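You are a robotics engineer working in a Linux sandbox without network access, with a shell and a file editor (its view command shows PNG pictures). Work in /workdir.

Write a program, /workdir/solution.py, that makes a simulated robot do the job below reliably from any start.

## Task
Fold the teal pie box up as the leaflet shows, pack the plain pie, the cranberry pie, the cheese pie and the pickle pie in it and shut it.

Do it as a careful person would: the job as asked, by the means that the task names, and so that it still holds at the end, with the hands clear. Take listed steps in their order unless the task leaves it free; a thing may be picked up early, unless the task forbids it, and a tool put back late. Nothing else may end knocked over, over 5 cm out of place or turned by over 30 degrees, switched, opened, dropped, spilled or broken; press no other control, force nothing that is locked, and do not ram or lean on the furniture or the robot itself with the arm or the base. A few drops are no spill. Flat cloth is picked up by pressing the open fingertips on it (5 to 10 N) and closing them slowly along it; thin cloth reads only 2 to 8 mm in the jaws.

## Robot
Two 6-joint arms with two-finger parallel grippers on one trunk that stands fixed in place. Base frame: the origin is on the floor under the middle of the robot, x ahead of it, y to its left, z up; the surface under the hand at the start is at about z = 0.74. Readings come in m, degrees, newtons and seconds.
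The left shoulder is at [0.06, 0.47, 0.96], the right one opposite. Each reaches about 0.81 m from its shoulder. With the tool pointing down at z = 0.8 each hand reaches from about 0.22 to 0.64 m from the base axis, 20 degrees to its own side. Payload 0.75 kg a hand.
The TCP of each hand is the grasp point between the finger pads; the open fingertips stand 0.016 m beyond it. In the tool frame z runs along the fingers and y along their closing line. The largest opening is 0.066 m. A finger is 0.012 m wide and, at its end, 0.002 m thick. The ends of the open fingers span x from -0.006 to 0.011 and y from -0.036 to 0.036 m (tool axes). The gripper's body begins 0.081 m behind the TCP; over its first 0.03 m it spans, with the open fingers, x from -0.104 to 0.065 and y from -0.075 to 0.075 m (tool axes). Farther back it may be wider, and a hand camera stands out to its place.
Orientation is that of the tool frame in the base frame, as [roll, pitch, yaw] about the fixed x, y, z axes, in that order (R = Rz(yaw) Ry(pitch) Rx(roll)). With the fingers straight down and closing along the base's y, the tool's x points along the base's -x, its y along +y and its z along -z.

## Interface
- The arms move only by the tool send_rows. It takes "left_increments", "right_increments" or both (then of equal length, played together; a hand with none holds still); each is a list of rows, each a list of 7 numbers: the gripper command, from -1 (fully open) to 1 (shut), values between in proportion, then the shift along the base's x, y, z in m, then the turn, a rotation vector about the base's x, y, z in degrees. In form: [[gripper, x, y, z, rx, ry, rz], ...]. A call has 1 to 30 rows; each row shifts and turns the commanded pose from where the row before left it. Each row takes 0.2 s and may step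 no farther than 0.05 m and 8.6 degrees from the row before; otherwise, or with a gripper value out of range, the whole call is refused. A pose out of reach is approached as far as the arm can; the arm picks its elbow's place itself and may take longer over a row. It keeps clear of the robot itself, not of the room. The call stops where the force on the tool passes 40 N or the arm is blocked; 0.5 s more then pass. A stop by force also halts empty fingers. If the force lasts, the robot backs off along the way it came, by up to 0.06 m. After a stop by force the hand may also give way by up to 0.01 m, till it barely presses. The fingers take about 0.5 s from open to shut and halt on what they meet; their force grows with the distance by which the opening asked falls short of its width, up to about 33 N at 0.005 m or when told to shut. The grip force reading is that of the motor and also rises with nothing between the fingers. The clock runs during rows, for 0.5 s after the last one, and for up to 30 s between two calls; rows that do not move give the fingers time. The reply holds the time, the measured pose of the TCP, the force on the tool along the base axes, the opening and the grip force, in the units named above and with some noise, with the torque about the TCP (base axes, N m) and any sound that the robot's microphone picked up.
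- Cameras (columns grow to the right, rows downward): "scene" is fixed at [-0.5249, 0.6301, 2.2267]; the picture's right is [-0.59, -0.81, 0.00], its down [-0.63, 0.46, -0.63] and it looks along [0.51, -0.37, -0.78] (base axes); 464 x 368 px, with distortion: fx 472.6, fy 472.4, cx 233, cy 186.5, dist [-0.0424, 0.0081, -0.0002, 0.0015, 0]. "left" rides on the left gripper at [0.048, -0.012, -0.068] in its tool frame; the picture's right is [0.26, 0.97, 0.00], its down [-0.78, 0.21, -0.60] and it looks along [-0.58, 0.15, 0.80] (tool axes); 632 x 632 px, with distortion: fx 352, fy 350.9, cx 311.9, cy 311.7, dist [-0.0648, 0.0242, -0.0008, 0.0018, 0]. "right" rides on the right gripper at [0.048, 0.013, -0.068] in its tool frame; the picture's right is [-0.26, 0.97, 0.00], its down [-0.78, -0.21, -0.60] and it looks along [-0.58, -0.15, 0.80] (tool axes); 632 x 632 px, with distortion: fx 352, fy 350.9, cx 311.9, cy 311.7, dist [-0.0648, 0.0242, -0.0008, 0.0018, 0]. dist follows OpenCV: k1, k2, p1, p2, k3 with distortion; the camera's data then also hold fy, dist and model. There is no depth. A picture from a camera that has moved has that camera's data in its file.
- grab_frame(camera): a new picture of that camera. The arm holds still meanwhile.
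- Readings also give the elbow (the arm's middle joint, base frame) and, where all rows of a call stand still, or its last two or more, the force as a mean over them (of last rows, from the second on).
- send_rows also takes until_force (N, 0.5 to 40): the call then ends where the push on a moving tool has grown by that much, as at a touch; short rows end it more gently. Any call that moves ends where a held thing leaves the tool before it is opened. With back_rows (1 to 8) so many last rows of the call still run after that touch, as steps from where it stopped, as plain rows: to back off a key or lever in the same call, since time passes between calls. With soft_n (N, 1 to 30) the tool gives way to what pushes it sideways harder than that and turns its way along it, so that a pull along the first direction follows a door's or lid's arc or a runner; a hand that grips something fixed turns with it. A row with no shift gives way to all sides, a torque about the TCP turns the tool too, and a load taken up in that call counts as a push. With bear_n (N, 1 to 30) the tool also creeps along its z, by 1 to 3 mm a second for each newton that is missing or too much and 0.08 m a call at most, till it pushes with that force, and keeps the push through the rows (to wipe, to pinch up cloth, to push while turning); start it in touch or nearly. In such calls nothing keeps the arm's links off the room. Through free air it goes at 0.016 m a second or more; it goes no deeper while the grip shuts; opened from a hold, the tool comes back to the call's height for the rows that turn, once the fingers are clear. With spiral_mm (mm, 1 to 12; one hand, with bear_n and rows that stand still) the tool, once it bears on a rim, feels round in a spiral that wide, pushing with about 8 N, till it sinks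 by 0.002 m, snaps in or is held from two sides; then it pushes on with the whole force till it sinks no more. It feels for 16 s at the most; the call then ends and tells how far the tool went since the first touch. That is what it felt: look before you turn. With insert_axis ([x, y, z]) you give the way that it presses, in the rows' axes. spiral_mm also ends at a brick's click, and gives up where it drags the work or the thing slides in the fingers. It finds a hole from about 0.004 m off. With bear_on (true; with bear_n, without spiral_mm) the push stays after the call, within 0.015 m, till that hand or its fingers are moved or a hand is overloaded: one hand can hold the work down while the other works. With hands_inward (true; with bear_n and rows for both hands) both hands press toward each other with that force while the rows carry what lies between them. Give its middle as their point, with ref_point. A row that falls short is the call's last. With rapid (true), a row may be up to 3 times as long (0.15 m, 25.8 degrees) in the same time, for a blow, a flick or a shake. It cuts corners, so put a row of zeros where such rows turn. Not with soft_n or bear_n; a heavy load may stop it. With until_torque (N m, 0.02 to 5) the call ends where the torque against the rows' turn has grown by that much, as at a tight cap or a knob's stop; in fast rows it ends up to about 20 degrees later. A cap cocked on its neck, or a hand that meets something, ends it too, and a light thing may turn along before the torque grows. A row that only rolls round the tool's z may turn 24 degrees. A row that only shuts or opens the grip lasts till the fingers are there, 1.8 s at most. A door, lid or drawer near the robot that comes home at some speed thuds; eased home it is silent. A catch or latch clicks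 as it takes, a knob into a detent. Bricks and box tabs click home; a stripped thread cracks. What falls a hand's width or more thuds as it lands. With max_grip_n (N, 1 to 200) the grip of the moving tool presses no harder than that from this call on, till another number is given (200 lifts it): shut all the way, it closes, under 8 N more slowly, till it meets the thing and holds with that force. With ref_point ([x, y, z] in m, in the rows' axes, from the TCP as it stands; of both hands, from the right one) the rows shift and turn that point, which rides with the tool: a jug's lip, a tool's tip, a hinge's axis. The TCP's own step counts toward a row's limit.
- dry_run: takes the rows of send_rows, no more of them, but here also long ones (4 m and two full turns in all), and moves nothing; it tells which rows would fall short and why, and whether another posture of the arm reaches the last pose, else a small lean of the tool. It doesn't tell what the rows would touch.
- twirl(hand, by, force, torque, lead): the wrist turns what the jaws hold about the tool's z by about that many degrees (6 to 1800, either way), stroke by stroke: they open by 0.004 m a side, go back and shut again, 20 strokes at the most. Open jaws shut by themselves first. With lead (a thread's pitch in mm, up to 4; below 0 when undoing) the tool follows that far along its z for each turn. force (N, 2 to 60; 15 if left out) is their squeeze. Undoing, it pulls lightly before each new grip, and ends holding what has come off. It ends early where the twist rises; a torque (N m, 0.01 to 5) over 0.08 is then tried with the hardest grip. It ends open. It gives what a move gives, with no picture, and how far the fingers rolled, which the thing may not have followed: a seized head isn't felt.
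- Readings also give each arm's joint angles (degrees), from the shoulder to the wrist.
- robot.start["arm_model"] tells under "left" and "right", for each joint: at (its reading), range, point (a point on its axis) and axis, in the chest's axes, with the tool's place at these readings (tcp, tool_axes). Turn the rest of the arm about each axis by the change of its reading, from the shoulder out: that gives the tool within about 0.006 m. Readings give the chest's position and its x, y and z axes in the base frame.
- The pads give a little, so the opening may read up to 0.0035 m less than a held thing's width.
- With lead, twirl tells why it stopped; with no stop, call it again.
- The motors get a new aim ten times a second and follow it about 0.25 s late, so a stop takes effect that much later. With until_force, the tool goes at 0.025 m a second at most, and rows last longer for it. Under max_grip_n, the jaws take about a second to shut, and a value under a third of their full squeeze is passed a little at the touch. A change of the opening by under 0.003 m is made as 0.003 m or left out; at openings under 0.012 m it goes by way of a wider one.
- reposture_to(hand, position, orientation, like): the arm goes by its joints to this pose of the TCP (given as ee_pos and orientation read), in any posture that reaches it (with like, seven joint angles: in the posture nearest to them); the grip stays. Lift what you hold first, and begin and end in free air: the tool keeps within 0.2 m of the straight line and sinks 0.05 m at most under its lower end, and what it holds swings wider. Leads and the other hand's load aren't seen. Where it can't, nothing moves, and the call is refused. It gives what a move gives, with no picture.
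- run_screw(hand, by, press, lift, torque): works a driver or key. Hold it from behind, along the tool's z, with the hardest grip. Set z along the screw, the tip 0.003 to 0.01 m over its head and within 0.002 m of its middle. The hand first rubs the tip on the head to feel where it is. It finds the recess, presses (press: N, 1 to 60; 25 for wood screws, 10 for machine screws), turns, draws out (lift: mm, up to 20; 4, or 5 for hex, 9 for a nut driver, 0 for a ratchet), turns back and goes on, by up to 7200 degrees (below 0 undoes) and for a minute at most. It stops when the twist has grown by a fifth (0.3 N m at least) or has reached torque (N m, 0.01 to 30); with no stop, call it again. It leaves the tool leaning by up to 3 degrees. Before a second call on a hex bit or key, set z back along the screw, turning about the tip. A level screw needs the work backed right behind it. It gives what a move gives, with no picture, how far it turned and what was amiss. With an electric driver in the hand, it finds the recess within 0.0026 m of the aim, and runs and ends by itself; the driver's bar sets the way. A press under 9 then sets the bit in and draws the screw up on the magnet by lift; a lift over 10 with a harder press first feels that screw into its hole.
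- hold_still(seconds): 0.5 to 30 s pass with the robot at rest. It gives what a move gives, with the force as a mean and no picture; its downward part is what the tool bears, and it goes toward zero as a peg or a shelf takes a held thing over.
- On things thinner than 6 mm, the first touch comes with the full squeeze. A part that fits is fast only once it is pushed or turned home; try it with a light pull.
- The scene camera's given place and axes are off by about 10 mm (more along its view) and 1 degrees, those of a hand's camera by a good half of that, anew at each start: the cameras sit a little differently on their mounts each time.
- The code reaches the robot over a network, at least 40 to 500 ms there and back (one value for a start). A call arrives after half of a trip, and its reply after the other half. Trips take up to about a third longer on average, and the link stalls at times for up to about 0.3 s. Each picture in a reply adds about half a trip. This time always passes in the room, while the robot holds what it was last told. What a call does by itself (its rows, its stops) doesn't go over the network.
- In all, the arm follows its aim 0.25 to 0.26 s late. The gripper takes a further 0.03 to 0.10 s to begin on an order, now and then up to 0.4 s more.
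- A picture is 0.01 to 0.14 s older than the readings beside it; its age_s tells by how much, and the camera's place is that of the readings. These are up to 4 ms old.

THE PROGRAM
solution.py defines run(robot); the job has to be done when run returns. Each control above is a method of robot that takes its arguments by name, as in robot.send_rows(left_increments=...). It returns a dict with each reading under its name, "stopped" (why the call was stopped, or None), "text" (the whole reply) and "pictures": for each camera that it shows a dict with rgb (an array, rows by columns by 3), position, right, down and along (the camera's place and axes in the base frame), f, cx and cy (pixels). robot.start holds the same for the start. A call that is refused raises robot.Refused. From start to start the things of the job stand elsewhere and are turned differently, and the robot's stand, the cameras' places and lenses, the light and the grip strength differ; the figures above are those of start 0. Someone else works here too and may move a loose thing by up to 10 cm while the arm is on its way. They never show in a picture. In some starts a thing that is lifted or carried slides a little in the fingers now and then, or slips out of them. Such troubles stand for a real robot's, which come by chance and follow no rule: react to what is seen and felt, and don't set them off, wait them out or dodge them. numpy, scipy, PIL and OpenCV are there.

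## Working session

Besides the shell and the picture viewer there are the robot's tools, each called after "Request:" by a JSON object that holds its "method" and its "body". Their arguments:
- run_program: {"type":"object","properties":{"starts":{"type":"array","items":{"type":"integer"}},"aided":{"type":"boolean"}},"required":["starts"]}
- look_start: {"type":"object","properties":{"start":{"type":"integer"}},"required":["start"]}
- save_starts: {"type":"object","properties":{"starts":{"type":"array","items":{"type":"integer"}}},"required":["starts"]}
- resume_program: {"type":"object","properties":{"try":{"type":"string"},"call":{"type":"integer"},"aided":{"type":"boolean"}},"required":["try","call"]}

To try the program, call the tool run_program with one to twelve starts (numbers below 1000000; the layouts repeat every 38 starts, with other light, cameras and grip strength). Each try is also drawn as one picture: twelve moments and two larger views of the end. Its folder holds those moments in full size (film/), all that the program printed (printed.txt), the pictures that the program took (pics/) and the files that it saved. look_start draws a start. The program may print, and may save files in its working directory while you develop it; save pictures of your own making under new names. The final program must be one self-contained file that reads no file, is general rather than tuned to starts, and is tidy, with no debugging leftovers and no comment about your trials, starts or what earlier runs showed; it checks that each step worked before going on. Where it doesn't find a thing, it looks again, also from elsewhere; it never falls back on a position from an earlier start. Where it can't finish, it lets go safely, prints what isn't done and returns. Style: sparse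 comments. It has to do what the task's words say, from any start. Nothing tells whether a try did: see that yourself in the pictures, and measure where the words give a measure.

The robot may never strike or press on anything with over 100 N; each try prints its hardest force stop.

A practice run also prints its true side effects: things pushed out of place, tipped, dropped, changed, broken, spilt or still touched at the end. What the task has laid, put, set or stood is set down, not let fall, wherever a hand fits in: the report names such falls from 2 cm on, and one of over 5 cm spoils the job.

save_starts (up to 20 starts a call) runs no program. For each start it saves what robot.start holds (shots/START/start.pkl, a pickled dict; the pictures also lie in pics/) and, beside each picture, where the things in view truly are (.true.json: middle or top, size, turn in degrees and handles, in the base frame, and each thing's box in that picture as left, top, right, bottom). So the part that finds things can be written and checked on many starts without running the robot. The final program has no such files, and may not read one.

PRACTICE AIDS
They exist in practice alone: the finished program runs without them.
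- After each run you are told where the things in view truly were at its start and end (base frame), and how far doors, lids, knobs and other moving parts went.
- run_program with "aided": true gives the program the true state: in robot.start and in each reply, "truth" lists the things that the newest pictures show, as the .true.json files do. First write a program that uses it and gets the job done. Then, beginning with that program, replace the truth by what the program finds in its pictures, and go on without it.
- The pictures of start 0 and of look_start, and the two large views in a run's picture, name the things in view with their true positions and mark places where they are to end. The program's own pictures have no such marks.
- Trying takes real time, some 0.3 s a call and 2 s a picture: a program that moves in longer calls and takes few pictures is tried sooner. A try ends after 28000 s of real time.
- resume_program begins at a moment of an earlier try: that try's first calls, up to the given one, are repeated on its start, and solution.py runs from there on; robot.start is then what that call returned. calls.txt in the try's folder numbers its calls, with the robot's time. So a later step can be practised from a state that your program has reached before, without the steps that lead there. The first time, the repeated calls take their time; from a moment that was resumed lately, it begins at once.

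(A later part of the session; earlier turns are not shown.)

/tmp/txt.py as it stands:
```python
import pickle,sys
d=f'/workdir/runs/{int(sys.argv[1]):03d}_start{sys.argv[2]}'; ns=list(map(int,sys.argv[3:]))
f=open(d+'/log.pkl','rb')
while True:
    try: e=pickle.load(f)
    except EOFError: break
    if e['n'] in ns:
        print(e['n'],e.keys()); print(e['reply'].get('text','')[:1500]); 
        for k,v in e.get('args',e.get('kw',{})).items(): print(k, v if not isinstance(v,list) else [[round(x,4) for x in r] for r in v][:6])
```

```bash
cd /workdir; cat /tmp/dryA.txt | tail -60; cat src/50_survey.py
```

```text
24 [323 184  -7] n1.7l h2.0l [l>320,180,32] n2.0r [l>380,180,-8] h4.6l [l>360,180,-16] e1.8r [l>370,160,8] e1.4r [l>385,180,-8] P1.1r h1.0r [l>330,100,8] R1.2r 552s
8 [274  69  31] n2.2l h1.2l [l>360,80,24] n1.9r [l>355,40,32] h2.4r [l>340,40,-0] e1.0r [l>370,40,8] e1.1r P0.9r h0.8r R1.1r 308s
30 [371   1 -29] n2.5r h1.2r [r>430,20,-24] n1.5l h2.3r e1.0r e1.3r P1.0r h1.0r R1.1r 104s
37 [456  35  -4] [l>380,140,-4] n2.2l h2.4l [l>415,80,32] n1.8r h2.4r [l>385,40,0] e1.3r e1.3r P1.0r h0.8r R1.0r 119s
11 [320 141  11] n1.9l h1.5l [l>390,120,32] n1.6r h1.6r [l>380,140,-8] e1.9r [l>410,120,-0] e1.2r P1.0r h0.9r [l>355,80,-0] R1.2r 299s
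6 [478  69 -24] [l>360,180,-24] n2.5l [l>360,20,-24] h1.4r [l>430,60,24] n1.8r [l>440,100,32] h1.8r [l>385,40,-0] e1.3r e1.3r P1.0r h0.8r R1.0r 262s
10 [394 150  37] [l>330,100,37] n1.8l h1.2l n1.5r [l>430,80,32] h1.7r [l>385,40,0] e1.3r e1.3r P0.9r h0.8r R1.0r 64s
12 [431  66   9] [l>330,100,9] n1.7l h1.5l [l>430,80,32] n1.6r h1.7r [l>385,40,-0] e1.3r e1.3r P0.9r h0.8r R1.0r 125s
13 [326 171 -14] n2.0l h2.2l [l>405,120,24] n1.6r h2.0r [l>375,120,-8] e1.6r [l>400,140,-8] e1.5r P1.4r h1.0r [l>360,60,-8] R0.9r 131s
14 [433 189  14] [l>320,100,14] n1.7l h1.4l [l>400,120,32] n1.7r h1.8r [l>355,100,0] e1.5r e1.7r P1.2r h0.8r [l>385,60,-8] R1.1r 73s
15 [429  93 -25] [l>320,120,-25] n2.2l h1.8r [l>430,80,32] n1.6r h1.7r [l>380,60,-0] e1.4r e1.5r P0.9r h0.9r R1.1r 177s
16 [362 138 -20] [l>285,120,-20] n1.8l h1.9r [l>405,100,32] n1.6r h1.7r [l>385,100,-8] e1.5r [l>385,100,-0] e1.3r P0.9r h0.8r [l>385,40,-0] R1.0r 202s
18 [411  76  -2] [l>335,100,-2] n1.9l h1.9l [l>420,80,32] n1.6r h1.7r [l>370,60,-8] e1.0r [l>390,80,-0] e1.1r P1.1r h0.8r [l>380,40,-0] R0.9r 90s
19 [414 127   4] [l>310,80,4] n1.6l h1.6l [l>430,80,32] n1.6r h1.7r [l>385,60,-0] e1.4r e1.2r P0.9r h0.8r R1.2r 91s
20 [405  61  -8] [l>315,60,-8] n1.7l h2.1l [l>430,60,24] n1.6r h2.1r [l>385,40,-0] e1.3r e1.3r P1.0r h0.8r R1.0r 239s
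21 [445 159   9] [l>340,120,9] n1.8l h1.6l [l>425,140,24] n1.6r h2.2r [l>390,120,-8] e1.7r e1.8r P1.1r h0.9r [l>355,80,-0] R1.2r 216s
23 [359 158  16] n1.9l h1.6l [l>425,140,24] n1.6r h2.2r [l>370,120,-8] e1.5r [l>385,140,-0] e1.5r P0.9r h0.9r [l>355,60,-8] R0.9r 64s
25 [ 403  220 -159] [l>290,220,-159] n1.9l h1.4l [l>365,200,-148] n1.6r h2.0r [l>375,220,-148] [l>375,220,159] [l>375,220,106] [l>375,220,53] [l>375,220,0] [l>385,80,-8] e1.2r [l>385,80,0] e1.2r P0.9r h0.8r [l>385,40,-8] R0.9r 59s
26 [387 136 164] [l>325,160,164] n2.0l h2.4l [l>395,80,-156] n1.7r [l>445,-40,-156] h2.3l e1.3l e1.1l P1.0l h1.0l [r>460,0,-164] R1.1l 112s
27 [365  60 -12] [l>340,100,-12] n2.1l h2.3l [l>385,100,24] n1.8r h2.4r [l>385,40,-0] e1.3r e1.3r P0.9r h0.8r R1.0r 64s
28 [325 228  -5] n1.8l h1.9l [l>440,140,24] n1.5r h2.4r [l>380,140,-16] e1.5r [l>385,140,-0] e1.5r P1.0r h0.9r [l>355,80,-0] R1.2r 79s
29 [406 131  27] [l>325,100,27] n1.8l h1.2l [l>400,80,32] n1.6r h2.0r [l>385,40,0] e1.3r e1.3r P1.0r h0.8r R1.0r 57s
31 [501 212  13] [l>375,120,13] n2.0l h1.7l [l>430,80,32] n1.8r h2.6r [l>385,60,0] e1.4r e1.2r P1.2r h0.8r R1.2r 82s
32 [290  67   1] n1.7l h1.9l [l>345,60,32] n2.0r h3.1r [l>365,60,0] e1.2r e1.6r P0.9r h0.7r R1.0r 82s
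33 [369 134 -17] [l>280,60,-17] n2.0l h1.7r [l>395,60,24] n1.6r [l>405,120,24] h2.0r [l>385,40,-0] e1.3r e1.3r P0.9r h0.8r R1.0r 100s
34 [321 171  25] n1.8l h1.4l [l>370,100,32] n1.6r h2.3r [l>385,100,-8] e1.5r [l>385,100,-0] e1.3r P0.9r h0.8r [l>385,40,-8] R0.9r 58s
35 [374 159  24] n2.1l h1.6l n1.8r [l>430,80,24] h1.9r [l>385,40,-0] e1.3r e1.3r P0.9r h0.8r R1.0r 51s
# ---------------------------------------------------------------- getting about

PARK = vec(0, -25, 108, 0, 80, 0)
ORIENTATIONS = np.array([aim(slant(heading, tilt), vec(cos(spin), sin(spin), 0)) for tilt in range(0, 57, 7)
                         for heading in np.linspace(0, 360, 1 + int(45 * sin(tilt)), endpoint=False)
                         for spin in range(0, 360, 12)])
PIE_SPOTS = [vec(x, y, PIE_TOP) for y in (-260, -420, -100, 450, 150) for x in (400, 280, 520)]
SIGHT = unit(vec(-0.3, 0, 0.95))  # the middle of what a hand's camera sees past its fingers, in the tool frame


class Cell(Rig):
    """The arms and what they know of the room."""

    def __init__(self, robot):
        super().__init__(robot)
        self.random = np.random.default_rng(0)
        self.box, self.things, self.bounds, self.pies, self.table_edge, self.posted = None, [], [], {}, 0.0, set()

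    @property
    def fixtures(self):
        return [PLATFORM] + self.things + [pie_block(top) for top in self.pies.values()]

    def other(self, hand):
        return HANDS[hand == "left"]

    def clearance(self, hand, Q, opening=None, blocks=None, partner=None, table=True):
        """For each set of joint readings, the least gap to the room, the carton and the other arm."""
        arm, mate = self[hand], self[self.other(hand)]
        Q = np.atleast_2d(Q)
        opening = arm.grip if opening is None else opening
        P, radius = body(hand, Q + arm.error_at(Q[len(Q) // 2]), opening)
        blocks = self.fixtures + panel_blocks(self.box) if blocks is None else blocks
        q = mate.aimed if partner is None else partner
        others, other_radius = body(mate.hand, q + mate.error_at(q), mate.grip)
        gap = np.minimum(gap_to_blocks(P[:, 2:], radius[2:], blocks), P[:, 2:, 2] - radius[2:] - table * TABLE).min(1)
        return np.min([gap, gap_between(P, radius, others[0], other_radius).min(1) - 15, gap_to_self(hand, Q, opening)], 0)

    def route(self, hand, goal, margin=25.0):
        """Stations in joint space that lead to the goal in free air; None if no way is found."""
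        start = self[hand].aimed
        ends = self.clearance(hand, [start, goal])
        tcp = chains(hand, [start, goal])[:, 6, :3, 3]

        def free(a, b):
            Q = np.linspace(a, b, int(np.abs(b - a).max() / 1.5) + 3)
            away = np.linalg.norm(chains(hand, Q)[:, 6, None, :3, 3] - tcp, axis=-1)
            need = np.minimum(margin, (ends - 2 + 0.15 * away).min(1))
            return all((self.clearance(hand, Q[k::3]) >= need[k::3]).all() for k in range(3))

        if free(start, goal):
            return [goal]
        arm = self[hand]
        trees = [[(start, [start])], [(goal, [goal])]]
        for attempt in range(400):
            grown, rest = trees[attempt % 2], trees[1 - attempt % 2]
            q, path = grown[self.random.integers(len(grown))]
            lift = self.random.normal([0, 0, 50], [20, 20, 30] if attempt < 40 else 50)
            if attempt < 12 or self.random.random() < 0.6:
                new = arm.joints_for(pose(lift) @ arm.pose_at(q) @ pose(-Z * self.random.uniform(0, 60)), q)
            else:
                new = q + (PARK - q) * self.random.random(6) * 0.6
            if joint_margin(new) < min(1, joint_margin(q)) or not free(q, new):
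                continue
            grown.append((new, path + [new]))
            for q, tail in sorted(rest, key=lambda node: np.abs(node[0] - new).max())[:2]:
                if free(new, q):
                    path = (path + [new] + tail[::-1])[::-1 if attempt % 2 else 1]
                    stations, i = [], 0
                    while i < len(path) - 1:
                        i = next((j for j in range(len(path) - 1, i + 1, -1) if free(path[i], path[j])), i + 1)
                        stations.append(path[i])
                    return stations
        return None

    def home_in(self, hand, within=2.5, **options):
        """In free air: closes what gap is left to the hand's goal."""
        arm = self[hand]
        goal = arm.aimed
        for _ in range(3):
            if np.linalg.norm(arm.lag) < within:
                break
            arm.recount()
            self.play({hand: self.swing(hand, [goal])}, **options)

    def go(self, hand, goal, grip=None, margin=25.0):
        """Goes through free air, first parking the other arm if that is in the way and not posted anywhere."""
        mate = self.other(hand)
        self.posted.discard(hand)
        stations = self.route(hand, goal, margin)
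        if not stations and mate not in self.posted and (aside := self.route(mate, PARK, margin)):
            self.play({mate: self.swing(mate, aside)})
            stations = self.route(hand, goal, margin)
        stations = stations or self.route(hand, goal, 8.0)
        if not stations:
            raise Astray(f"no free way for the {hand} arm")
        self.play({hand: self.swing(hand, stations, grip)}, max_grip_n=FULL_FORCE)
        self.home_in(hand)

    def park(self, hand):
        self.go(hand, PARK)

    def vantages(self, hand, target, distance, cost, count=1, margin=35.0):
        """Joint angles from which the hand's camera sees a point, best first by cost(lines of sight) and by the way there."""
        arm, mate, R = self[hand], self[self.other(hand)], ORIENTATIONS
        sights = R @ SIGHT
        eyes = target - sights * distance
        Q = inverses(hand, poses(eyes - R @ arm.mount[:3, 3], R)) - arm.errors[:6]
        costs = cost(sights) + (np.abs(Q - arm.aimed) * [1.3, 1.3, 1, 0.7, 0.8, 0.5]).max(1) / 100
        order = np.argsort(costs)
        order = order[(ease(Q) > 8)[order]]
        others, radius = body(mate.hand, mate.aimed, mate.grip)
        found = []
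        for chunk in np.array_split(order, len(order) // 60 + 1)[:25]:
            if len(chunk) == 0 or len(found) >= count:
                break
            line = eyes[chunk, None] + sights[chunk, None] * np.linspace(0, distance - 40, 8)[:, None]
            free = (self.clearance(hand, Q[chunk], MAX_OPEN) > margin) & (gap_between(line, 0, others[0], radius).min(1) > 15)
            for i in chunk[free]:
                if all(sights[i] @ sights[j] < 0.95 for j in found):
                    found.append(i)
        return list(Q[found[:count]])

    def look_at(self, hand, target, distance, sight=-Z):
        """A picture of a point, seen as nearly along a line of sight as the arm can; None if it cannot."""
        for q in self.vantages(hand, target, distance, lambda sights: 12 * (1 - sights @ unit(sight))):
            self.go(hand, q, MAX_OPEN)
            return self.look(hand)
        return None

    def viewpoints(self, hand, count):
        """Joint angles from which the hand's camera sees the blank, chosen to tell the most about the arm's errors."""
        arm, options = self[hand], []
        outward = atan(*(self.box.T[:3, 3] - SHOULDER[hand])[1::-1])
        for _ in range(4000):
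            spin = self.random.uniform(-180, 180)
            R = aim(slant(outward + self.random.normal(0, 70), self.random.uniform(0, 55)), vec(cos(spin), sin(spin), 0))
            sight = R @ SIGHT
            target = self.box.at(self.random.uniform(-50, 50), self.random.uniform(-90, 130), 0)
            T = pose(target - sight * self.random.uniform(190, 330) - R @ arm.mount[:3, 3], R)
            q = inverse(hand, T)
            if sight[2] < -0.6 and joint_margin(q) > 8 and abs(q[5]) < 140 and abs(q[3]) < 80 and q[4] > 20:
                options.append(q)
            if len(options) >= 150:
                break
        options = np.array(options).reshape(-1, 6)
        options = list(options[self.clearance(hand, options, partner=PARK) > 55])
        effects = []
        for q in options:
            J = np.radians(jacobian(hand, q)) / vec(1, 1, 1, 0.004, 0.004, 0.004)[:, None]
            effects.append(np.c_[J, J[:, 1:5] * gravity_torque(hand, q)])
        cov, chosen = np.diag(ARM_SD ** 2), []
        for _ in range(count):
            gains = [cov @ E.T @ np.linalg.solve(E @ cov @ E.T + np.eye(6), E @ cov) for E in effects]
            weights = sum(E[:3].T @ E[:3] for E in effects)
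            best = int(np.argmax([np.trace(G @ weights) * all(q is not p for p in chosen) for G, q in zip(gains, options)]))
            cov = cov - gains[best]
            chosen.append(options[best])
        tour = [arm.aimed]
        while chosen:
            tour.append(chosen.pop(int(np.argmin([np.abs(q - tour[-1]).max() for q in chosen]))))
        return tour[1:]

    def calibrate(self, sightings):
        """Finds the blank and, adding sightings of it, the errors of both arms. False if it was not made out well enough."""
        first = {name: self.look(name) for name in ("scene", *HANDS)}
        self.box = blank_guess(sum(table_map(v) for v in first.values()), np.arange(-180, 180, 4.0))
        self.things = [block(np.eye(4), (500, -700, 0), (900, 700, 1000))]
        mounts = {}
        for hand in HANDS:
            views = [first[hand]]
            for q in self.viewpoints(hand, 6):
                self.go(hand, q, MAX_OPEN, margin=45)
                views.append(self.look(hand))
                seen = sight_blank(views[-1], self.box.yaw)
                if seen:
                    sightings.append((hand, self[hand].joints, *seen))
            mounts[hand] = fit_mount(hand, views)
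            self.go(hand, PARK, margin=45)
        if not sightings:
            return False
        arms, box, misses = solve_arms(sightings, mounts, self.box)
        agreeing = [sighting[0] for sighting, miss in zip(sightings, misses) if miss < 12]
        if min(map(agreeing.count, HANDS)) < 5:
            return False
        self.box = box
        for hand, (errors, mount) in arms.items():
            self[hand].errors, self[hand].mount = errors, mounted(hand, mount)
        return True

    def seek_leaflet(self, views):
        """The leaflet's stand as obstacles; a wall behind the blank if it is not made out."""
        for hand in HANDS:
            target = self.box.T[:3, 3] + vec(250, 0, 120)
            views += filter(None, [self.look_at(hand, target, 420, vec(1, -SHOULDER[hand][1] / 2000, -0.9))])
            self.park(hand)
            foot = find_leaflet(views)
            if foot is not None:
                return leaflet_blocks(foot)
        return leaflet_blocks(pose((self.box.outline()[:, 0].max() + 10, self.box.T[1, 3], TABLE)))

    def seek_pies(self, kinds, spots):
        """Looks round the spots until it has found the pies of the given kinds. False if it does not."""
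        packed, known = [self.box.at(*top) for top in self.box.cargo], []
        for spot in spots:
            hand = min(HANDS, key=lambda h: np.linalg.norm(SHOULDER[h] - spot) + 150 * (h == "left"))
            self.park(self.other(hand))
            for distance in (350, 280):
                view = self.look_at(hand, spot, distance)
                found = [f for f in find_pies(view, spot) if all(np.linalg.norm(f[0] - top) > 25 for top in packed)] if view else []
                known = found + [k for k in known if all(np.linalg.norm(k[0] - top) > 35 for top, _ in found)]
                if not found:
                    break
                spot = np.mean([top for top, _ in found], 0)
            if len(known) >= len(kinds):
                pairs = linear_sum_assignment([[unlike[PIES.index(kind)] for _, unlike in known] for kind in kinds])
                self.pies = {kinds[i]: known[j][0] for i, j in zip(*pairs)}
                return True
        return False

    def survey(self):
        sightings = []
        if not any(self.calibrate(sightings) for _ in range(4)):
            raise Trouble("the blank was not found")
        scene = self.look("scene")
        scene.T = fit_carton([scene], self.box, (12.0, 1.2), (0.01, 0.01), reaches=(16, 10, 6, 4, 3, 3))[1][0]
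        self.table_edge = min(near_edge(scene), self.box.outline()[:, 0].min())
        self.things = self.seek_leaflet([scene])
        if not self.seek_pies(PIES, PIE_SPOTS):
            raise Trouble("the pies were not found")
        tops = np.array(list(self.pies.values()))
        self.bounds = [TRUNK, *self.things, tray_block(tops, 100)]
        self.things.append(tray_block(tops, 5))
```

```bash
cd /workdir; cat src/40_rig.py; python3 dev/calls.py 80 60 24 41
```

```text
# ---------------------------------------------------------------- the arms

FRICTION, LOAD_FRICTION = vec(0.15, 0.21, 0.26, 0.2, 0.17, 0.18), vec(0, 0.08, 0.065, 0, 0, 0)
SAG = vec(0, 0.146, 0.143, 0.6, 0.4, 0)
STIFFNESS = vec(1.05, 6.0, 4.5, 0.8, 1.4, 0.4)  # N m a degree
READ_GIVE, READ_SAG = vec(0.74, 0.21, 0.2, 0.8, 0.31, 3.9), vec(0, 0.11, 0.12, 0.47, 0.22, 0)  # degrees a N m of the readings
MOST_STRAIN = 6.4
NO_FORCE, FULL_FORCE = np.zeros(3), 200.0
ROUND = np.array([(cos(a), sin(a), 0) for a in range(0, 360, 30)])
MASSES = ((1, vec(20, 0, 200), 0.8), (2, vec(0, 0, 120), 0.4), (3, vec(0, 0, 60), 0.4), (4, vec(0, 0, 50), 0.2),
          (5, vec(-10, 0, -10), 0.6))
ARM_SD = np.r_[1.0, 1.0, 1.0, 3.0, 2.2, 3.0, 0.12, 0.2, 0.4, 0.4]


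def gravity_torque(hand, q):
    """What the arm's weight puts on joints 2 to 5, in N m."""
    frames = chain(hand, q)
    torque = np.zeros(6)
    for link, centre, mass in MASSES:
        p = apply(frames[link], centre)
        for j in range(1, link + 1):
            r, axis = p - frames[j][:3, 3], frames[j][:3, :3] @ JOINT_AXES[j]
            torque[j] += mass * 9.81e-3 * (r[0] * axis[1] - r[1] * axis[0])
    return torque[1:5]


def lead(hand, q, lean, strain=0.0):
    """How far the command has to be ahead of the joints, given the way (-1 to 1) each one last moved and their strain."""
    load = np.r_[0, gravity_torque(hand, q), 0]
    return lean * (FRICTION + LOAD_FRICTION * np.abs(load - strain * STIFFNESS)) - SAG * load + strain


def joint_error(errors, torque):
    return errors[:6] + np.r_[0, errors[6:] * torque, 0]


def strain_of(hand, q, point, push):
    """How far the joints yield when a point of the tool gives a push, or as much of it as the first joint can bear."""
    lever = forward(hand, q)[:3, :3] @ point
    strain = jacobian(hand, q).T @ np.r_[push, np.cross(lever, push)] / 1000 / STIFFNESS
    return strain / max(abs(strain[0]) / MOST_STRAIN, 1)


def fingertip(opening, finger=0):
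    """The end of a finger's pad (finger 1 or -1) or the point midway between the two (0), in the tool frame."""
    return vec(TIP_X, finger * opening / 2, TIP_Z)


class Arm:
    """One arm: its readings, its command and what is known of its errors. Poses are true ones unless called read."""

    def __init__(self, hand, reply):
        self.hand = hand
        self.errors, self.mount, self.finger, self.braced = np.zeros(10), NOMINAL_MOUNT[hand], 0, False
        self.update(reply)
        self.aimed, self.lean, self.strain, self.grip, self.push = self.joints, np.zeros(6), np.zeros(6), MAX_OPEN, NO_FORCE
        self.command = self.joints + 0.75 * lead(hand, self.joints, 0)

    def update(self, reply):
        h = self.hand
        self.read = pose(np.asarray(reply[h + "_ee_pos"]) * 1000,
                         Rotation.from_euler("xyz", reply[h + "_orientation"], degrees=True).as_matrix())
        self.joints = inverse(h, self.read, np.delete(reply[h + "_joint angles"], 2) * JOINT_SIGN[h])
        self.opening = reply[h + "_grip_width"] * 1000
        self.force, self.moment = (np.asarray(reply[h + name], float) for name in ("_force", "_moment"))

    @property
    def felt(self):
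        """The joints' command, as far as the readings of force and torque tell it."""
        torque = jacobian(self.hand, self.joints).T @ np.r_[self.force / 1000, self.moment]
        return self.joints - READ_GIVE * torque - READ_SAG * np.r_[0, gravity_torque(self.hand, self.joints), 0]

    def error_at(self, q):
        return joint_error(self.errors, gravity_torque(self.hand, q))

    def pose_at(self, q):
        return forward(self.hand, q + self.error_at(q))

    def joints_for(self, T, near=None):
        q = inverse(self.hand, T, near)
        return q - self.error_at(q)

    @property
    def T(self):
        return self.pose_at(self.joints)

    @property
    def goal(self):
        return self.pose_at(self.aimed)

    def tip(self, finger=0):
        return apply(self.T, fingertip(self.opening, finger))

    @property
    def lag(self):
        """How far the working fingertip is short of where it was sent."""
        return apply(self.goal - self.T, fingertip(self.grip, self.finger))

    def cover(self, view, own):
        """Marks what this arm hides in a picture."""
        for finger in (-1, 1):
            view.hide(apply(self.T, finger_points(self.opening, (finger,))), 5 if own else 9)
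        if not own:
            centres, radii = body(self.hand, self.joints + self.error_at(self.joints), self.opening)
            for centre, radius in zip(centres[0, :len(BALLS)], radii):
                view.hide(centre + (radius + 4) * ROUND @ view.T[:3, :3].T, 3)

    def give(self, way):
        """How many mm the fingertip yields in a direction for each newton along it."""
        strain = strain_of(self.hand, self.joints, fingertip(self.grip, self.finger), way)
        return 1000 * np.radians(strain @ (strain * STIFFNESS))

    def row(self, q, grip, push):
        """The next row towards joint angles q, leading each joint by its friction, its sag and the push it is to give."""
        strain = strain_of(self.hand, q, fingertip(grip, self.finger), push)
        self.braced = self.braced and q is self.aimed
        if not self.braced:
            self.lean = np.clip(self.lean + (q - self.aimed + 0.25 * (strain - self.strain)) / 0.06, -1, 1)
        wanted = self.command + strain - self.strain if self.braced else q + lead(self.hand, q, self.lean, strain)
        way = np.linspace(wanted, self.command, 5)
        gaps = gap_to_self(self.hand, way, grip)
        self.command = way[np.argmax(gaps >= min(gaps[-1], 6.8))]
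        self.aimed, self.grip, self.push, self.strain = q, grip, push, strain + self.command - wanted
        A, B = forward(self.hand, way[-1]), forward(self.hand, self.command)
        return [float(v) for v in (np.clip(1 - 2 * grip / MAX_OPEN, -1, 1), *(B[:3, 3] - A[:3, 3]) / 1000,
                                   *rotvec(B[:3, :3] @ A[:3, :3].T))]

    def brace(self, reading):
        """While the tool stands on something: from the next row on it bears down with a given force reading."""
        self.braced = True
        self.strain = self.strain - strain_of(self.hand, self.aimed, fingertip(self.grip), Z * np.clip(self.force[2] - reading, -9, 9))

    def commands(self, Q, pushes, finger=0):
        """What the joints will be told for true joint angles at which the tool gives pushes."""
        point, bias = fingertip(40, finger), lead(self.hand, Q[len(Q) // 2], 0) - self.error_at(Q[len(Q) // 2])
        slack = 1 + LOAD_FRICTION * STIFFNESS
        return np.array([q + bias + (slack * strain_of(self.hand, q, point, push) if push.any() else 0) for q, push in zip(Q, pushes)])

    def recount(self):
        """In free air: takes what is believed of the command from where the joints came to rest."""
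        self.aimed, self.push, self.strain, self.braced = self.joints, NO_FORCE, np.zeros(6), False
        self.command = self.joints + lead(self.hand, self.joints, self.lean)


class Rig:
    """Both arms and the cameras."""

    def __init__(self, robot):
        self.robot = robot
        self.arms = {h: Arm(h, robot.start) for h in HANDS}
        self.heard, self.last_views = "", {}

    def __getitem__(self, hand):
        return self.arms[hand]

    def take(self, reply):
        for arm in self.arms.values():
            arm.update(reply)
        self.heard += " ".join(line for line in reply["text"].splitlines() if "sound" in line or "heard" in line)
        if reply["stopped"]:
            for arm in self.arms.values():
                arm.lean = np.zeros(6)
                arm.recount()
        return reply["stopped"]

    def play(self, tracks, carrying=False, **options):
        """Plays lists of (joint angles, opening, push), one item a row, on one or both arms."""
        for hand, arm in self.arms.items():
            if hand not in tracks and arm.lean.any() and not arm.push.any():
                arm.lean = np.zeros(6)
                tracks = tracks | {hand: [(arm.aimed, arm.grip, NO_FORCE)]}
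        count = max(map(len, tracks.values()))
        tracks = {h: t + t[-1:] * (count - len(t)) for h, t in tracks.items()}
        done = 0
        while done < count:
            rows, items, commands = {h + "_increments": [] for h in tracks}, [], {h: [self[h].command] for h in tracks}
            while done < count and len(items) < 28:
                steps = [vec(*self[h].row(*t[done])) for h, t in tracks.items()]
                parts = min(int(max(max(np.linalg.norm(r[1:4]) / 0.04, np.linalg.norm(r[4:]) / 8) for r in steps)) + 1, 3)
                for h, r in zip(tracks, steps):
                    rows[h + "_increments"] += [np.r_[r[0], r[1:] / parts].tolist()] * parts
                    commands[h] += list(np.linspace(commands[h][-1], self[h].command, parts + 1)[1:])
                items, done = items + [done] * parts, done + 1
            reply = self.robot.send_rows(**rows, **options)
            stopped, short = self.take(reply), re.search(r"(\w+) hand out of reach.*?row (\d+).*", reply["text"])
            if not stopped:
                told = {h: commands[h][int(short[2]) - (h == short[1]) if short else -1] for h in tracks}
                lost = [h for h in tracks if np.abs(told[h] - self[h].felt)[:3].max() > 3.4]
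                if short or lost:
                    for h in tracks:
                        self[h].recount()
                        self[h].command = self[h].felt if lost else told[h]
                    raise Astray(short[0] if short else f"the {lost[0]} arm is not doing as it was told")
            if stopped and (carrying or "left the tool" not in stopped):
                raise Astray(stopped)
            row = re.search(r"row (\d+)", stopped or "")
            if row:
                done = items[min(max(int(row[1]) - 1, 1), len(items) - 1)] + (len(set(items)) == 1)

    def track(self, hand, stops, grip=None, step=6.0, turn=3.0, start=None):
        """Rows along straight lines through the stops, each a pose or a pose and a push (N)."""
        arm = self[hand]
        grip = arm.grip if grip is None else grip
        q, _, F = start or (arm.aimed, grip, arm.push)
        A, track = arm.pose_at(q) @ pose(Z * TIP_Z), []
        for stop in stops:
            B, G = stop if isinstance(stop, tuple) else (stop, NO_FORCE)
            B = B @ pose(Z * TIP_Z)
            count = int(np.ceil(max(np.linalg.norm((B - A)[:3, 3]) / step, np.linalg.norm(rotvec(B @ inv(A))) / turn,
                                    np.linalg.norm(G - F) / 5, 1e-3)))
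            for t in np.arange(1, count + 1) / count:
                q = arm.joints_for(blend(A, B, t) @ pose(-Z * TIP_Z), q)
                track.append((q, grip, F + (G - F) * t))
            A, F = B, G
        return track

    def swing(self, hand, stations, grip=None, step=4.0):
        """Rows along straight lines in joint space."""
        arm = self[hand]
        grip = arm.grip if grip is None else grip
        a, track = arm.aimed, []
        for b in stations:
            far = np.linalg.norm(forward(hand, b)[:3, 3] - forward(hand, a)[:3, 3])
            turn = np.linalg.norm(rotvec(forward(hand, b) @ inv(forward(hand, a))))
            count = int(np.ceil(max(np.abs((b - a) * [1.3, 1.3, 1, 0.7, 0.8, 0.7]).max(), far / 7, turn * 0.7, 1e-3) / step))
            track += [(a + (b - a) * k / count, grip, NO_FORCE) for k in range(1, count + 1)]
            a = b
        before = track[-2][0] if len(track) > 1 else arm.aimed
        return track[:-1] + [(before + (a - before) * t, grip, NO_FORCE) for t in (0.6, 0.9, 1)]

    def move(self, hand, poses, grip=None, step=6.0, turn=3.0, **options):
        self.play({hand: self.track(hand, poses, grip, step, turn)}, **options)

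    def grip(self, hand, opening, rows=2, **options):
        self.play({hand: [(self[hand].aimed, opening, self[hand].push)] * rows}, **options)

    def look(self, camera):
        view = View(self.robot.grab_frame(camera=camera)["pictures"][camera])
        if camera in HANDS:
            view.T = self[camera].T @ self[camera].mount
        for arm in self.arms.values():
            arm.cover(view, arm.hand == camera)
        self.last_views[camera] = view
        return view


def solve_arms(sightings, mounts, carton):
    """Joint errors, camera mounts and the blank's place that best explain the sightings (hand, joints, pose, covariance)."""
    floor = np.diag(vec(0.4, 0.4, 0.4, 0.07, 0.07, 0.07) ** 2)
    torques = [gravity_torque(h, q) for h, q, _, _ in sightings]
    roots = [np.linalg.cholesky(np.linalg.inv(cov + floor)).T for _, _, _, cov in sightings]

    def parts(x):
        arms = {h: (x[16 * i:16 * i + 10], x[16 * i + 10:16 * i + 16]) for i, h in enumerate(HANDS)}
        return arms, pose(carton.T[:3, 3] + [x[32], x[33], 0], rot(Z * x[34]) @ carton.T[:3, :3])

    def misses(x):
        arms, B = parts(x)
        out = []
        for (h, q, relative, _), torque, root in zip(sightings, torques, roots):
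            seen, told = B @ relative, forward(h, q + joint_error(arms[h][0], torque)) @ mounted(h, arms[h][1])
            out.append(root @ np.r_[seen[:3, 3] - told[:3, 3], rotvec(seen[:3, :3] @ told[:3, :3].T)])
        priors = [np.r_[arms[h][0] / ARM_SD, np.linalg.cholesky(mounts[h][1]).T @ (arms[h][1] - mounts[h][0])] for h in HANDS]
        return np.concatenate(out + priors + [x[32:] / 100])

    x = np.r_[np.zeros(10), mounts["left"][0], np.zeros(10), mounts["right"][0], 0, 0, 0]
    n = 6 * len(sightings)
    for attempt in range(6):
        r = misses(x)
        J = np.stack([(misses(x + 1e-3 * e) - r) / 1e-3 for e in np.eye(len(x))], 1)
        w = np.ones(len(r))
        if attempt > 1:
            w[:n] = np.repeat(1 / (1 + (r[:n].reshape(-1, 6) ** 2).sum(1) / 30), 6)
        x -= np.linalg.solve(J.T @ (J * w[:, None]), J.T @ (w * r))
    arms, B = parts(x)
    return arms, Carton(B[0, 3], B[1, 3], atan(B[1, 0], B[0, 0])), np.linalg.norm(misses(x)[:n].reshape(-1, 6), axis=1)
25 r tip -7 115 149 o66 xz7,-38 lag -0 -0 0 push 0 0 0 F 0 4 1 
27 r tip -32 -1 114 o66 xz-3,-63 lag -1 -0 -0 push 0 0 0 F 1 11 -0 
29 r tip 119 58 159 o66 xz71,11 lag -1 -2 4 push 0 0 0 F 2 -7 -3 
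30 r tip 117 54 165 o66 xz70,10 lag 1 2 -2 push 0 0 0 F -2 8 0 
31 r tip 118 59 157 o66 xz69,11 lag 0 -2 5 push 0 0 0 F 0 -2 1 
32 r tip 119 54 168 o66 xz71,10 lag -1 2 -5 push 0 0 0 F -1 3 -1 
34 r tip -12 43 125 o66 xz-44,-24 lag 0 4 -7 push 0 0 0 F 1 7 -1 
35 r tip -11 45 121 o66 xz-44,-24 lag -1 -2 4 push 0 0 0 F 0 7 -0 
36 r tip -202 603 340 o66 xz-28,-1 lag 0 -4 10 push 0 0 0 F -4 -2 1 
37  
38  
39  
40  
```

```bash
cd /workdir; cat src/90_job.py; /tmp/txt.py 80 60 33 34 2>&1 || python3 /tmp/txt.py 80 60 33 34
```

```text
# ---------------------------------------------------------------- the job

# Places (x, y, yaw) at which the arms get at the carton well.
NEAR_SIDE, FAR_SIDE, MIDDLE = [(430, 70, 28), (440, 10, -28)], [(335, 60, 24), (335, 20, -24)], [(385, 45, -4)]
LID_RANGE = {"back": (0, 95), "lid": (0, 100)}


class Job(Closer):
    def recover(self, doubts):
        """Draws the hands back and finds the carton anew."""
        for attempt in range(4):
            try:
                for hand in sorted(HANDS, key=lambda h: h in self.holding, reverse=attempt % 2):
                    self.back_off(hand, 45)
                hand = min(HANDS, key=lambda h: np.linalg.norm(SHOULDER[h] - self.box.T[:3, 3]))
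                self.park(self.other(hand))
                return self.inspect(hand, doubts, 2)
            except Astray as error:
                last = error
        raise Trouble(last)

    def work(self, what, done, doubts, stroke, tries=8, looks=1):
        """Makes strokes, looking at the result of each, until a step is seen to be done."""
        self.in_vain = []
        for attempt in range(tries + 1):
            before = self.box.angles
            if done(before):
                return
            if attempt == tries:
                raise Trouble(what)
            try:
                hand = stroke(before, attempt)
                self.back_off(hand)
                self.inspect(hand, doubts, looks)
                self.wary = True
            except Astray:
                self.recover(doubts)
                self.wary = False
            gained = sum(abs(self.box.angles[crease] - before[crease]) for crease in doubts) > 5
            self.in_vain = [] if gained or self.last_way is None else self.in_vain + [self.last_way]

    def edge_height(self, edge):
        return self.box.point(edge.panel, *edge.places[0][0])[2] - TABLE - CARD / 2

    def fold_side(self, s):
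        edge, spots = side_edge(s), FAR_SIDE if s * cos(self.box.yaw) > 0 else NEAR_SIDE

        def stroke(angles, attempt):
            angle = angles[edge.crease]
            if angle < 6:
                return self.nip(self.situate(lambda: self.plan_nip(edge, 36, min(16 + attempt / 2, 18)), spots, 1.6))
            peak = 147 if angle < 70 else np.clip(147 + 1.4 * (90 - angle), 150, 158)
            return self.hook(self.situate(lambda: self.plan_hook(edge, peak), spots, 2.2), 30)

        self.work(f"the {edge.crease} wall is not up", lambda a: a[edge.crease] > 84,
                  {edge.crease: (0, 108)} | {ear + SIGN[s]: (-60, 20) for ear in ("fear", "bear")}, stroke, 16)

    def fold_ear(self, ear):
        def stroke(_, attempt):
            self.turn_round()
            return self.sweep(self.situate(lambda: self.plan_ear(ear, min(134 + 4 * attempt, 146)), MIDDLE, 1.45), 8)

        self.work(f"the {ear} ear is not in", lambda a: a[ear] > 68, {ear: (-60, 105)}, stroke)

    def fold_front(self):
        def stroke(angles, attempt):
            self.fixed = set()
            if angles["front"] < 35 and self.edge_height(front_edge()) < 8:
                return self.prop(self.situate(self.plan_prop, MIDDLE, 1.2))
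            if angles["front"] < 35:
                return self.hook(self.situate(lambda: self.plan_hook(front_edge(), 90), MIDDLE, 1.2), 3)
            return self.roll(self.situate(self.plan_roll, MIDDLE, 1.0))

        self.work("the front wall is not locked", lambda a: self.fixed and a["front"] > 80,
                  {"front": (0, 99), "ridge": (0, 99), "inner": (0, 108)}, stroke, 14)

    def raise_lid(self):
        edge = lid_edge("lid", {"back": 11, "flap": 5})

        def stroke(angles, attempt):
            if self.edge_height(edge) < 24:
                return self.nip(self.situate(lambda: self.plan_nip(edge, min(30 + 3 * attempt, 39), 8), MIDDLE, 1.1))
            return self.play_plan(self.situate(lambda: self.plan_raise(min(6 + attempt, 10)), MIDDLE, 1.3), -6, 30)

        self.work("the back wall is not up", lambda a: a["back"] > 33, LID_RANGE | {"flap": (-30, 45)}, stroke)

    def fold_hem(self, panel, enough, bend):
        def stroke(angles, attempt):
            if angles[panel] < 58 or panel == "flap":
                return self.play_plan(self.situate(lambda: self.plan_bend(panel, bend + 2 * min(attempt, 5)), MIDDLE, 1.4), -6, 3)
            return self.play_plan(self.situate(lambda: self.plan_clamp(panel, min(160 + 2 * attempt, 168)), MIDDLE, 1.6), -3, 10)

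        self.work(f"the lid's {panel} is not folded in", lambda a: a[panel] > enough, LID_RANGE | {panel: (-15, 120)}, stroke)

    @property
    def packing_spots(self):
        return [(max(345, self.table_edge + 100), -10, 0)]

    def slots(self):
        shoulder = min(SHOULDER.values(), key=lambda p: np.linalg.norm(p - self.pies[PIES[-1]]))
        return sorted(SLOTS, key=lambda slot: -np.linalg.norm(self.box.at(*slot) - shoulder))

    def stow(self, kind):
        self.box = self.box.holding(apply(inv(self.box.T), self.pies.pop(kind)))

    def plan_packing(self):
        """The dearest of the plans for the pies and for the lid after them; None if one of them has none."""
        box, pies, plans = self.box, dict(self.pies), [self.plan_shut()]
        for kind, slot in zip(PIES, self.slots()):
            if plans[-1]:
                plans.append(self.plan_carry(kind, slot))
                self.pies[kind] = self.box.at(*slot)
                self.stow(kind)
        self.box, self.pies = box, pies
        return plans[-1] and max(plans, key=lambda plan: plan.cost)

    def pack(self, kind, slot):
        def miss():
            return np.linalg.norm((self.pies[kind] - self.box.at(*slot))[:2])

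        for _ in range(6):
            source = self.pies[kind]
            try:
                plan = self.situate(lambda: self.plan_carry(kind, slot), self.packing_spots, np.inf)
                self.carry(plan, kind, slot)
                self.pies[kind], share = fit_pie(self.look(plan.hand), self.pies[kind])
                if share > 0.3 and miss() < 12:
                    return self.stow(kind)
            except Astray:
                self.recover({})
            if not self.seek_pies(list(self.pies), [self.pies[kind], source, self.box.at(*slot), *PIE_SPOTS]):
                break
            if miss() < 12:
                return self.stow(kind)
        raise Trouble(f"the {kind} pie is not packed")

    def pack_pies(self):
        for hand in HANDS:
            self.let_go(hand)
        try:
            self.seek_pies(PIES, [np.mean(list(self.pies.values()), 0), *self.pies.values()])
            self.situate(self.plan_packing, self.packing_spots, 3.6)
        except Astray:
            self.recover({})
        for kind, slot in zip(PIES, self.slots()):
            self.pack(kind, slot)

    def shut_lid(self):
        self.work("the lid is not shut", lambda a: a["back"] + a["lid"] > 177, {"back": (21, 96), "lid": (0, 99), "flap": (-9, 100)},
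                  lambda *_: self.shut(self.situate(self.plan_shut, self.packing_spots, 1.5)), 3, 2)

    def steps(self):
        far = lambda: 1 if cos(self.box.yaw) > 0 else -1
        return [
            ("finding the things", self.survey),
            ("folding up the sides", lambda: [self.fold_side(s * far()) for s in (1, -1)]),
            ("folding in the front ears", lambda: [self.fold_ear("fear" + n) for n in SIGN.values()]),
            ("locking the front wall", self.fold_front),
            ("folding in the back ears", lambda: [self.fold_ear("bear" + n) for n in SIGN.values()]),
            ("raising the back wall", self.raise_lid),
            ("folding the wings", lambda: [self.fold_hem("wing" + n, 89, 124) for n in SIGN.values()]),
            ("folding the flap", lambda: self.fold_hem("flap", 48, 106)),
            ("packing the pies", self.pack_pies),
            ("shutting the lid", self.shut_lid),
        ]

    def withdraw(self):
        for act in (self.back_off, self.park):
            for hand in sorted(HANDS, key=lambda h: h in self.holding):
                try:
                    act(hand)
                except Trouble as error:
                    print(f"The {hand} hand is not clear: {error}")


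def run(robot):
    job = Job(robot)
    steps = job.steps()
    for index, (_, step) in enumerate(steps):
        try:
            step()
        except (Trouble, robot.Refused) as error:
            print(f"Stopped: {error}. Not done: {', '.join(name for name, _ in steps[index:])}.")
            break
    else:
        print("The box is folded, packed and shut.")
    if job.box is not None:
        job.withdraw()
bash: line 887: /tmp/txt.py: Permission denied
33 dict_keys(['name', 'kw', 'reply', 'n', 'tag', 'note'])
taken
camera right
34 dict_keys(['name', 'kw', 'reply', 'n', 'tag', 'note'])
clock: 76.3
left_ee_pos: [0.3433, 0.4703, 1.1032]
left_orientation: [-179.7, 17.3, 179.8]
left_force: [-0.4, -0.7, -1.1]
left_moment: [0.01, -0.09, -0.05]
left_grip_width: 0.0661
left_finger_force: 0.0
left_joint angles: [-0.3, -25.2, 0.0, 108.1, 0.4, 79.8, -0.6]
left_elbow: [-0.0139, 0.4701, 1.2569]
right_ee_pos: [0.3681, 0.128, 0.8803]
right_orientation: [-164.2, 26.4, -110.6]
right_force: [-2.9, -5.9, -0.7]
right_moment: [0.12, -0.06, 0.05]
right_grip_width: 0.0661
right_finger_force: 0.1
right_joint angles: [67.1, 57.1, 0.0, 36.8, -17.1, 60.3, 6.5]
right_elbow: [0.1711, -0.208, 1.0731]
right joints allow a turn about the tool's z of: [160.0, -180.0]
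chest position: [-0.0, -0.0001, 0.9602]
chest axes: [[1.0, 0.0, 0.0], [0.0, 1.0, 0.0], [0.0, 0.0, 1.0]]
right_increments [[-1.0, 0.0074, -0.0022, -0.0117, 2.1606, 3.0873, -4.2955], [-1.0, 0.005, -0.0008, -0.0017, 2.9187, 2.5505, -3.9792], [-1.0, 0.005, -0.0009, -0.0016, 2.9035, 2.5242, -4.0076], [-1.0, 0.0049, -0.0009, -0.0016, 2.8873, 2.4989, -4.0353], [-1.0, 0.0049, -0.0009, -0.0016, 2.8703, 2.4748, -4.0625], [-1.0, 0.0049, -0.0009, -0.0016, 2.8524, 2.4518, -4.089]]
max_grip_n 200.0
```

```bash
cd /workdir; cat /tmp/cmdest.py; cat dev/lib.py | head -80; python3 /tmp/txt.py 80 60 29 30 31 32 34 35 36 | grep -E "dict_keys|right_|reach|stop" | cut -c1-400
```

```text
exec(open('/workdir/dev/lib.py').read())
np.set_printoptions(precision=2,suppress=True,linewidth=200)
import glob
rows=[]
for d in sorted(glob.glob('/workdir/runs/07[79]_*')):
    f=open(d+'/log.pkl','rb')
    while True:
        try: e=pickle.load(f)
        except EOFError: break
        if 'left_ee_pos' not in e['reply'] or not e['note']: continue
        st=pickle.loads(e['note']['state'])
        for h in HANDS:
            A=Arm(h,e['reply']); a=st['arms'][h]
            tau=-jacobian(h,A.joints).T@np.r_[A.force,1000*np.array(e['reply'][h+'_moment'])]/1000
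            rows.append((d[-11:],e['n'],h,a['command']-A.joints,tau,np.r_[0,gravity_torque(h,A.joints),0],np.linalg.norm(a['push']),bool(e['reply']['stopped'])))
pickle.dump(rows,open('/tmp/cmdest.pkl','wb'))
import glob as _g, pickle, json, sys, os
for _f in sorted(_g.glob('/workdir/src/*.py')): exec(compile(open(_f).read(),_f,'exec'))
np.set_printoptions(precision=2,suppress=True,linewidth=170)
def lastrun(k=-1): return sorted(_g.glob('/workdir/runs/*'),key=lambda s:int(os.path.basename(s).split('_')[0]))[k]
def rundir(n): return _g.glob(f'/workdir/runs/{int(n):03d}_*')[0]
def loadlog(d):
    out=[]
    with open(d+'/log.pkl','rb') as f:
        while True:
            try: out.append(pickle.load(f))
            except EOFError: break
    for e in out:
        for c in e['reply'].get('pictures',{}).values():
            if c['rgb'].ndim==1: c['rgb']=cv2.imdecode(c['rgb'],1)
    return out
def truth_of(s):
    T={}
    for cam in ['left','scene','right']:
        for t in json.load(open(f'/workdir/shots/{s}/pics/000_{cam}.true.json'))['things']: T[t['name']]=t
    return T
def rd(r,h): return pose(np.array(r[h+'_ee_pos'])*1000,Rotation.from_euler('xyz',r[h+'_orientation'],degrees=True).as_matrix())
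def draw(view,carton,T=None,tag=''):
    T=view.T if T is None else T
    im=view.rgb[...,::-1].copy(); P,u,n,o,free=visible_edges(view,T,np.array(list(carton.frames().values())))
    for a,f in zip(u,free): cv2.circle(im,tuple(np.round(a*8).astype(int)),8,(0,0,255) if f else (0,255,255),-1,cv2.LINE_AA,3)
    im[view.hidden>0]=im[view.hidden>0]*0.7+[50,0,0]
    cv2.putText(im,str(tag),(5,im.shape[0]-10),0,0.8,(0,255,255),2)
    return im
def montage(ims,cols,w,name='m'):
    ims=[cv2.resize(i,(w,int(w*i.shape[0]/i.shape[1])),interpolation=cv2.INTER_AREA if w<i.shape[1] else cv2.INTER_CUBIC) for i in ims]
    H=max(i.shape[0] for i in ims); ims=[np.pad(i,((0,H-i.shape[0]),(0,0),(0,0))) for i in ims]
    while len(ims)%cols: ims.append(np.zeros_like(ims[0]))
    cv2.imwrite(f'/workdir/view/{name}.png',np.vstack([np.hstack(ims[i:i+cols]) for i in range(0,len(ims),cols)]))
TP=np.load('/workdir/dev/truepose.npy')*[1000,1000,180/np.pi]
TNAME={'side-':'left side','side+':'right side','fear-':'left front ear','fear+':'right front ear','bear-':'left back ear','bear+':'right back ear','front':'front wall','ridge':'wall top','inner':'inner wall','back':'back wall','lid':'lid','wing-':'left lid wing','wing+':'right lid wing','flap':'lid flap'}
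def views_of(run,which=None):
    """(n, camera, view with the model's pose, truth dict so far, note)"""
    last,truth=None,{}
    for e in loadlog(rundir(run) if not isinstance(run,str) else run):
        r=e['reply']
        for t in r.get('truth',[]) or []: truth[t['name'].replace('teal pie box ','')]=dict(t,n=e['n'])
        if 'left_ee_pos' in r: last=r
        if e['name']=='grab_frame' and (which is None or e['n'] in which):
            h=e['kw']['camera']; v=View(r['pictures'][h])
            if h in HANDS: A=Arm(h,last); A.errors=e['note'][h]['errors']; v.T=A.T@e['note'][h]['mount']; v.arm=A
            for g in HANDS:
                A=Arm(g,last); A.errors=e['note'][g]['errors']; A.cover(v,g==h)
            yield e['n'],h,v,dict(truth),e['note']
def tang(truth): return {k:truth[n]['now'] for k,n in TNAME.items() if n in truth}
29 dict_keys(['name', 'kw', 'reply', 'n', 'tag', 'note'])
right_ee_pos: [0.2344, 0.1534, 0.9075]
right_orientation: [170.8, -44.9, 44.1]
right_force: [0.7, 7.0, -2.8]
right_moment: [0.08, 0.01, 0.07]
right_grip_width: 0.0661
right_finger_force: 0.0
right_joint angles: [84.6, 47.3, 0.0, 56.7, -45.0, 54.4, -115.7]
right_elbow: [0.0849, -0.2097, 1.12]
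right_increments [[-1.0, -0.0154, 0.0012, 0.0172, -2.6249, -3.8469, 3.6961], [-1.0, -0.0121, 0.0009, 0.0004, -2.9986, -3.2218, 3.374], [-1.0, -0.0119, 0.0006, 0.0008, -2.9736, -3.2361, 3.3829], [-1.0, -0.0117, 0.0003, 0.0012, -2.9495, -3.2516, 3.3873], [-1.0, -0.0115, 0.0001, 0.0015, -2.9259, -3.2687, 3.3873], [-1.0, -0.0113, -0.0002, 0.0019, -2.9026, -3.2875, 3.3829]]
30 dict_keys(['name', 'kw', 'reply', 'n', 'tag', 'note'])
right_ee_pos: [0.2372, 0.1566, 0.9139]
right_orientation: [172.1, -44.8, 43.1]
right_force: [-0.6, -8.8, 0.3]
right_moment: [0.08, -0.02, 0.08]
right_grip_width: 0.0661
right_finger_force: 0.0
right_joint angles: [84.1, 47.5, 0.0, 55.0, -43.5, 54.7, -117.1]
right_elbow: [0.0871, -0.21, 1.119]
right_increments [[-1.0, 0.0037, 0.0025, -0.0122, -0.7656, 0.8301, -0.3708], [-1.0, 0.0005, 0.0005, 0.0007, -0.0369, 0.1878, 0.0111], [-1.0, 0.0002, 0.0002, 0.0004, 0.0042, 0.0612, 0.0046]]
31 dict_keys(['name', 'kw', 'reply', 'n', 'tag', 'note'])
right_ee_pos: [0.2356, 0.1529, 0.9065]
right_orientation: [170.9, -43.7, 44.2]
right_force: [0.6, 2.4, 1.1]
right_moment: [-0.1, 0.03, -0.1]
right_grip_width: 0.0661
right_finger_force: 0.1
right_joint angles: [84.2, 47.5, 0.0, 55.9, -43.2, 55.0, -117.5]
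right_elbow: [0.086, -0.21, 1.1187]
right_increments [[-1.0, -0.003, -0.0038, -0.0081, -1.3936, -0.087, 0.284], [-1.0, -0.0013, -0.0001, -0.0006, -0.1785, -0.0974, 0.1377], [-1.0, -0.0001, -0.0001, -0.0002, -0.0595, -0.0326, 0.0138]]
32 dict_keys(['name', 'kw', 'reply', 'n', 'tag', 'note'])
right_ee_pos: [0.2358, 0.1577, 0.9165]
right_orientation: [171.9, -45.1, 43.2]
right_force: [-0.3, -3.3, -1.4]
right_moment: [0.11, 0.09, 0.06]
right_grip_width: 0.0661
right_finger_force: 0.1
right_joint angles: [84.4, 47.5, 0.0, 54.6, -43.8, 55.0, -117.0]
right_elbow: [0.086, -0.21, 1.1187]
right_increments [[-1.0, 0.001, 0.0054, 0.0159, 2.2182, -0.3569, -0.3189], [-1.0, 0.0001, 0.0008, 0.0043, 0.4926, -0.112, -0.052], [-1.0, 0.0, 0.0002, 0.0015, 0.1643, -0.0372, -0.0174]]
34 dict_keys(['name', 'kw', 'reply', 'n', 'tag', 'note'])
right_ee_pos: [0.3681, 0.128, 0.8803]
right_orientation: [-164.2, 26.4, -110.6]
right_force: [-2.9, -5.9, -0.7]
right_moment: [0.12, -0.06, 0.05]
right_grip_width: 0.0661
right_finger_force: 0.1
right_joint angles: [67.1, 57.1, 0.0, 36.8, -17.1, 60.3, 6.5]
right_elbow: [0.1711, -0.208, 1.0731]
right_increments [[-1.0, 0.0074, -0.0022, -0.0117, 2.1606, 3.0873, -4.2955], [-1.0, 0.005, -0.0008, -0.0017, 2.9187, 2.5505, -3.9792], [-1.0, 0.005, -0.0009, -0.0016, 2.9035, 2.5242, -4.0076], [-1.0, 0.0049, -0.0009, -0.0016, 2.8873, 2.4989, -4.0353], [-1.0, 0.0049, -0.0009, -0.0016, 2.8703, 2.4748, -4.0625], [-1.0, 0.0049, -0.0009, -0.0016, 2.8524, 2.4518, -4.089]]
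35 dict_keys(['name', 'kw', 'reply', 'n', 'tag', 'note'])
right_ee_pos: [0.3667, 0.1266, 0.8763]
right_orientation: [-164.6, 25.8, -110.9]
right_force: [-2.6, -6.5, -0.1]
right_mean force: [-0.03, -0.24, 0.33]
right_moment: [0.12, -0.11, 0.02]
right_grip_width: 0.0661
right_finger_force: 0.1
right_joint angles: [67.1, 57.1, 0.0, 37.3, -16.8, 60.5, 6.5]
right_elbow: [0.1711, -0.208, 1.0731]
right_increments [[-1.0, -0.0003, -0.0013, 0.0004, -0.2445, 0.146, -0.0674], [-1.0, 0.0, 0.0, 0.0, 0.0, 0.0, 0.0], [-1.0, 0.0, 0.0, 0.0, 0.0, 0.0, 0.0]]
36 dict_keys(['name', 'kw', 'reply', 'n', 'tag', 'note'])
right_ee_pos: [0.3593, -0.4609, 1.0963]
right_orientation: [-179.6, 16.1, -177.2]
right_force: [4.0, 0.5, 1.2]
right_moment: [-0.04, -0.17, -0.01]
right_grip_width: 0.0661
right_finger_force: 0.0
right_joint angles: [1.8, -21.5, 0.0, 106.3, -0.1, 79.1, -1.0]
right_elbow: [0.005, -0.4719, 1.2608]
right_increments [[-1.0, -0.0027, -0.0008, 0.02, 0.6237, -0.2218, 0.1085], [-1.0, -0.0027, -0.0008, 0.02, 0.6237, -0.2218, 0.1085], [-1.0, -0.0046, -0.0054, 0.0245, -0.0235, 0.0072, -0.0076], [-1.0, -0.0051, -0.0063, 0.0241, -0.0202, 0.0408, 0.0167], [-1.0, -0.0055, -0.0072, 0.0237, -0.0174, 0.0728, 0.0424], [-1.0, 0.0242, -0.0272, 0.0044, -1.1473, 1.1525, -2.9811]]
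```

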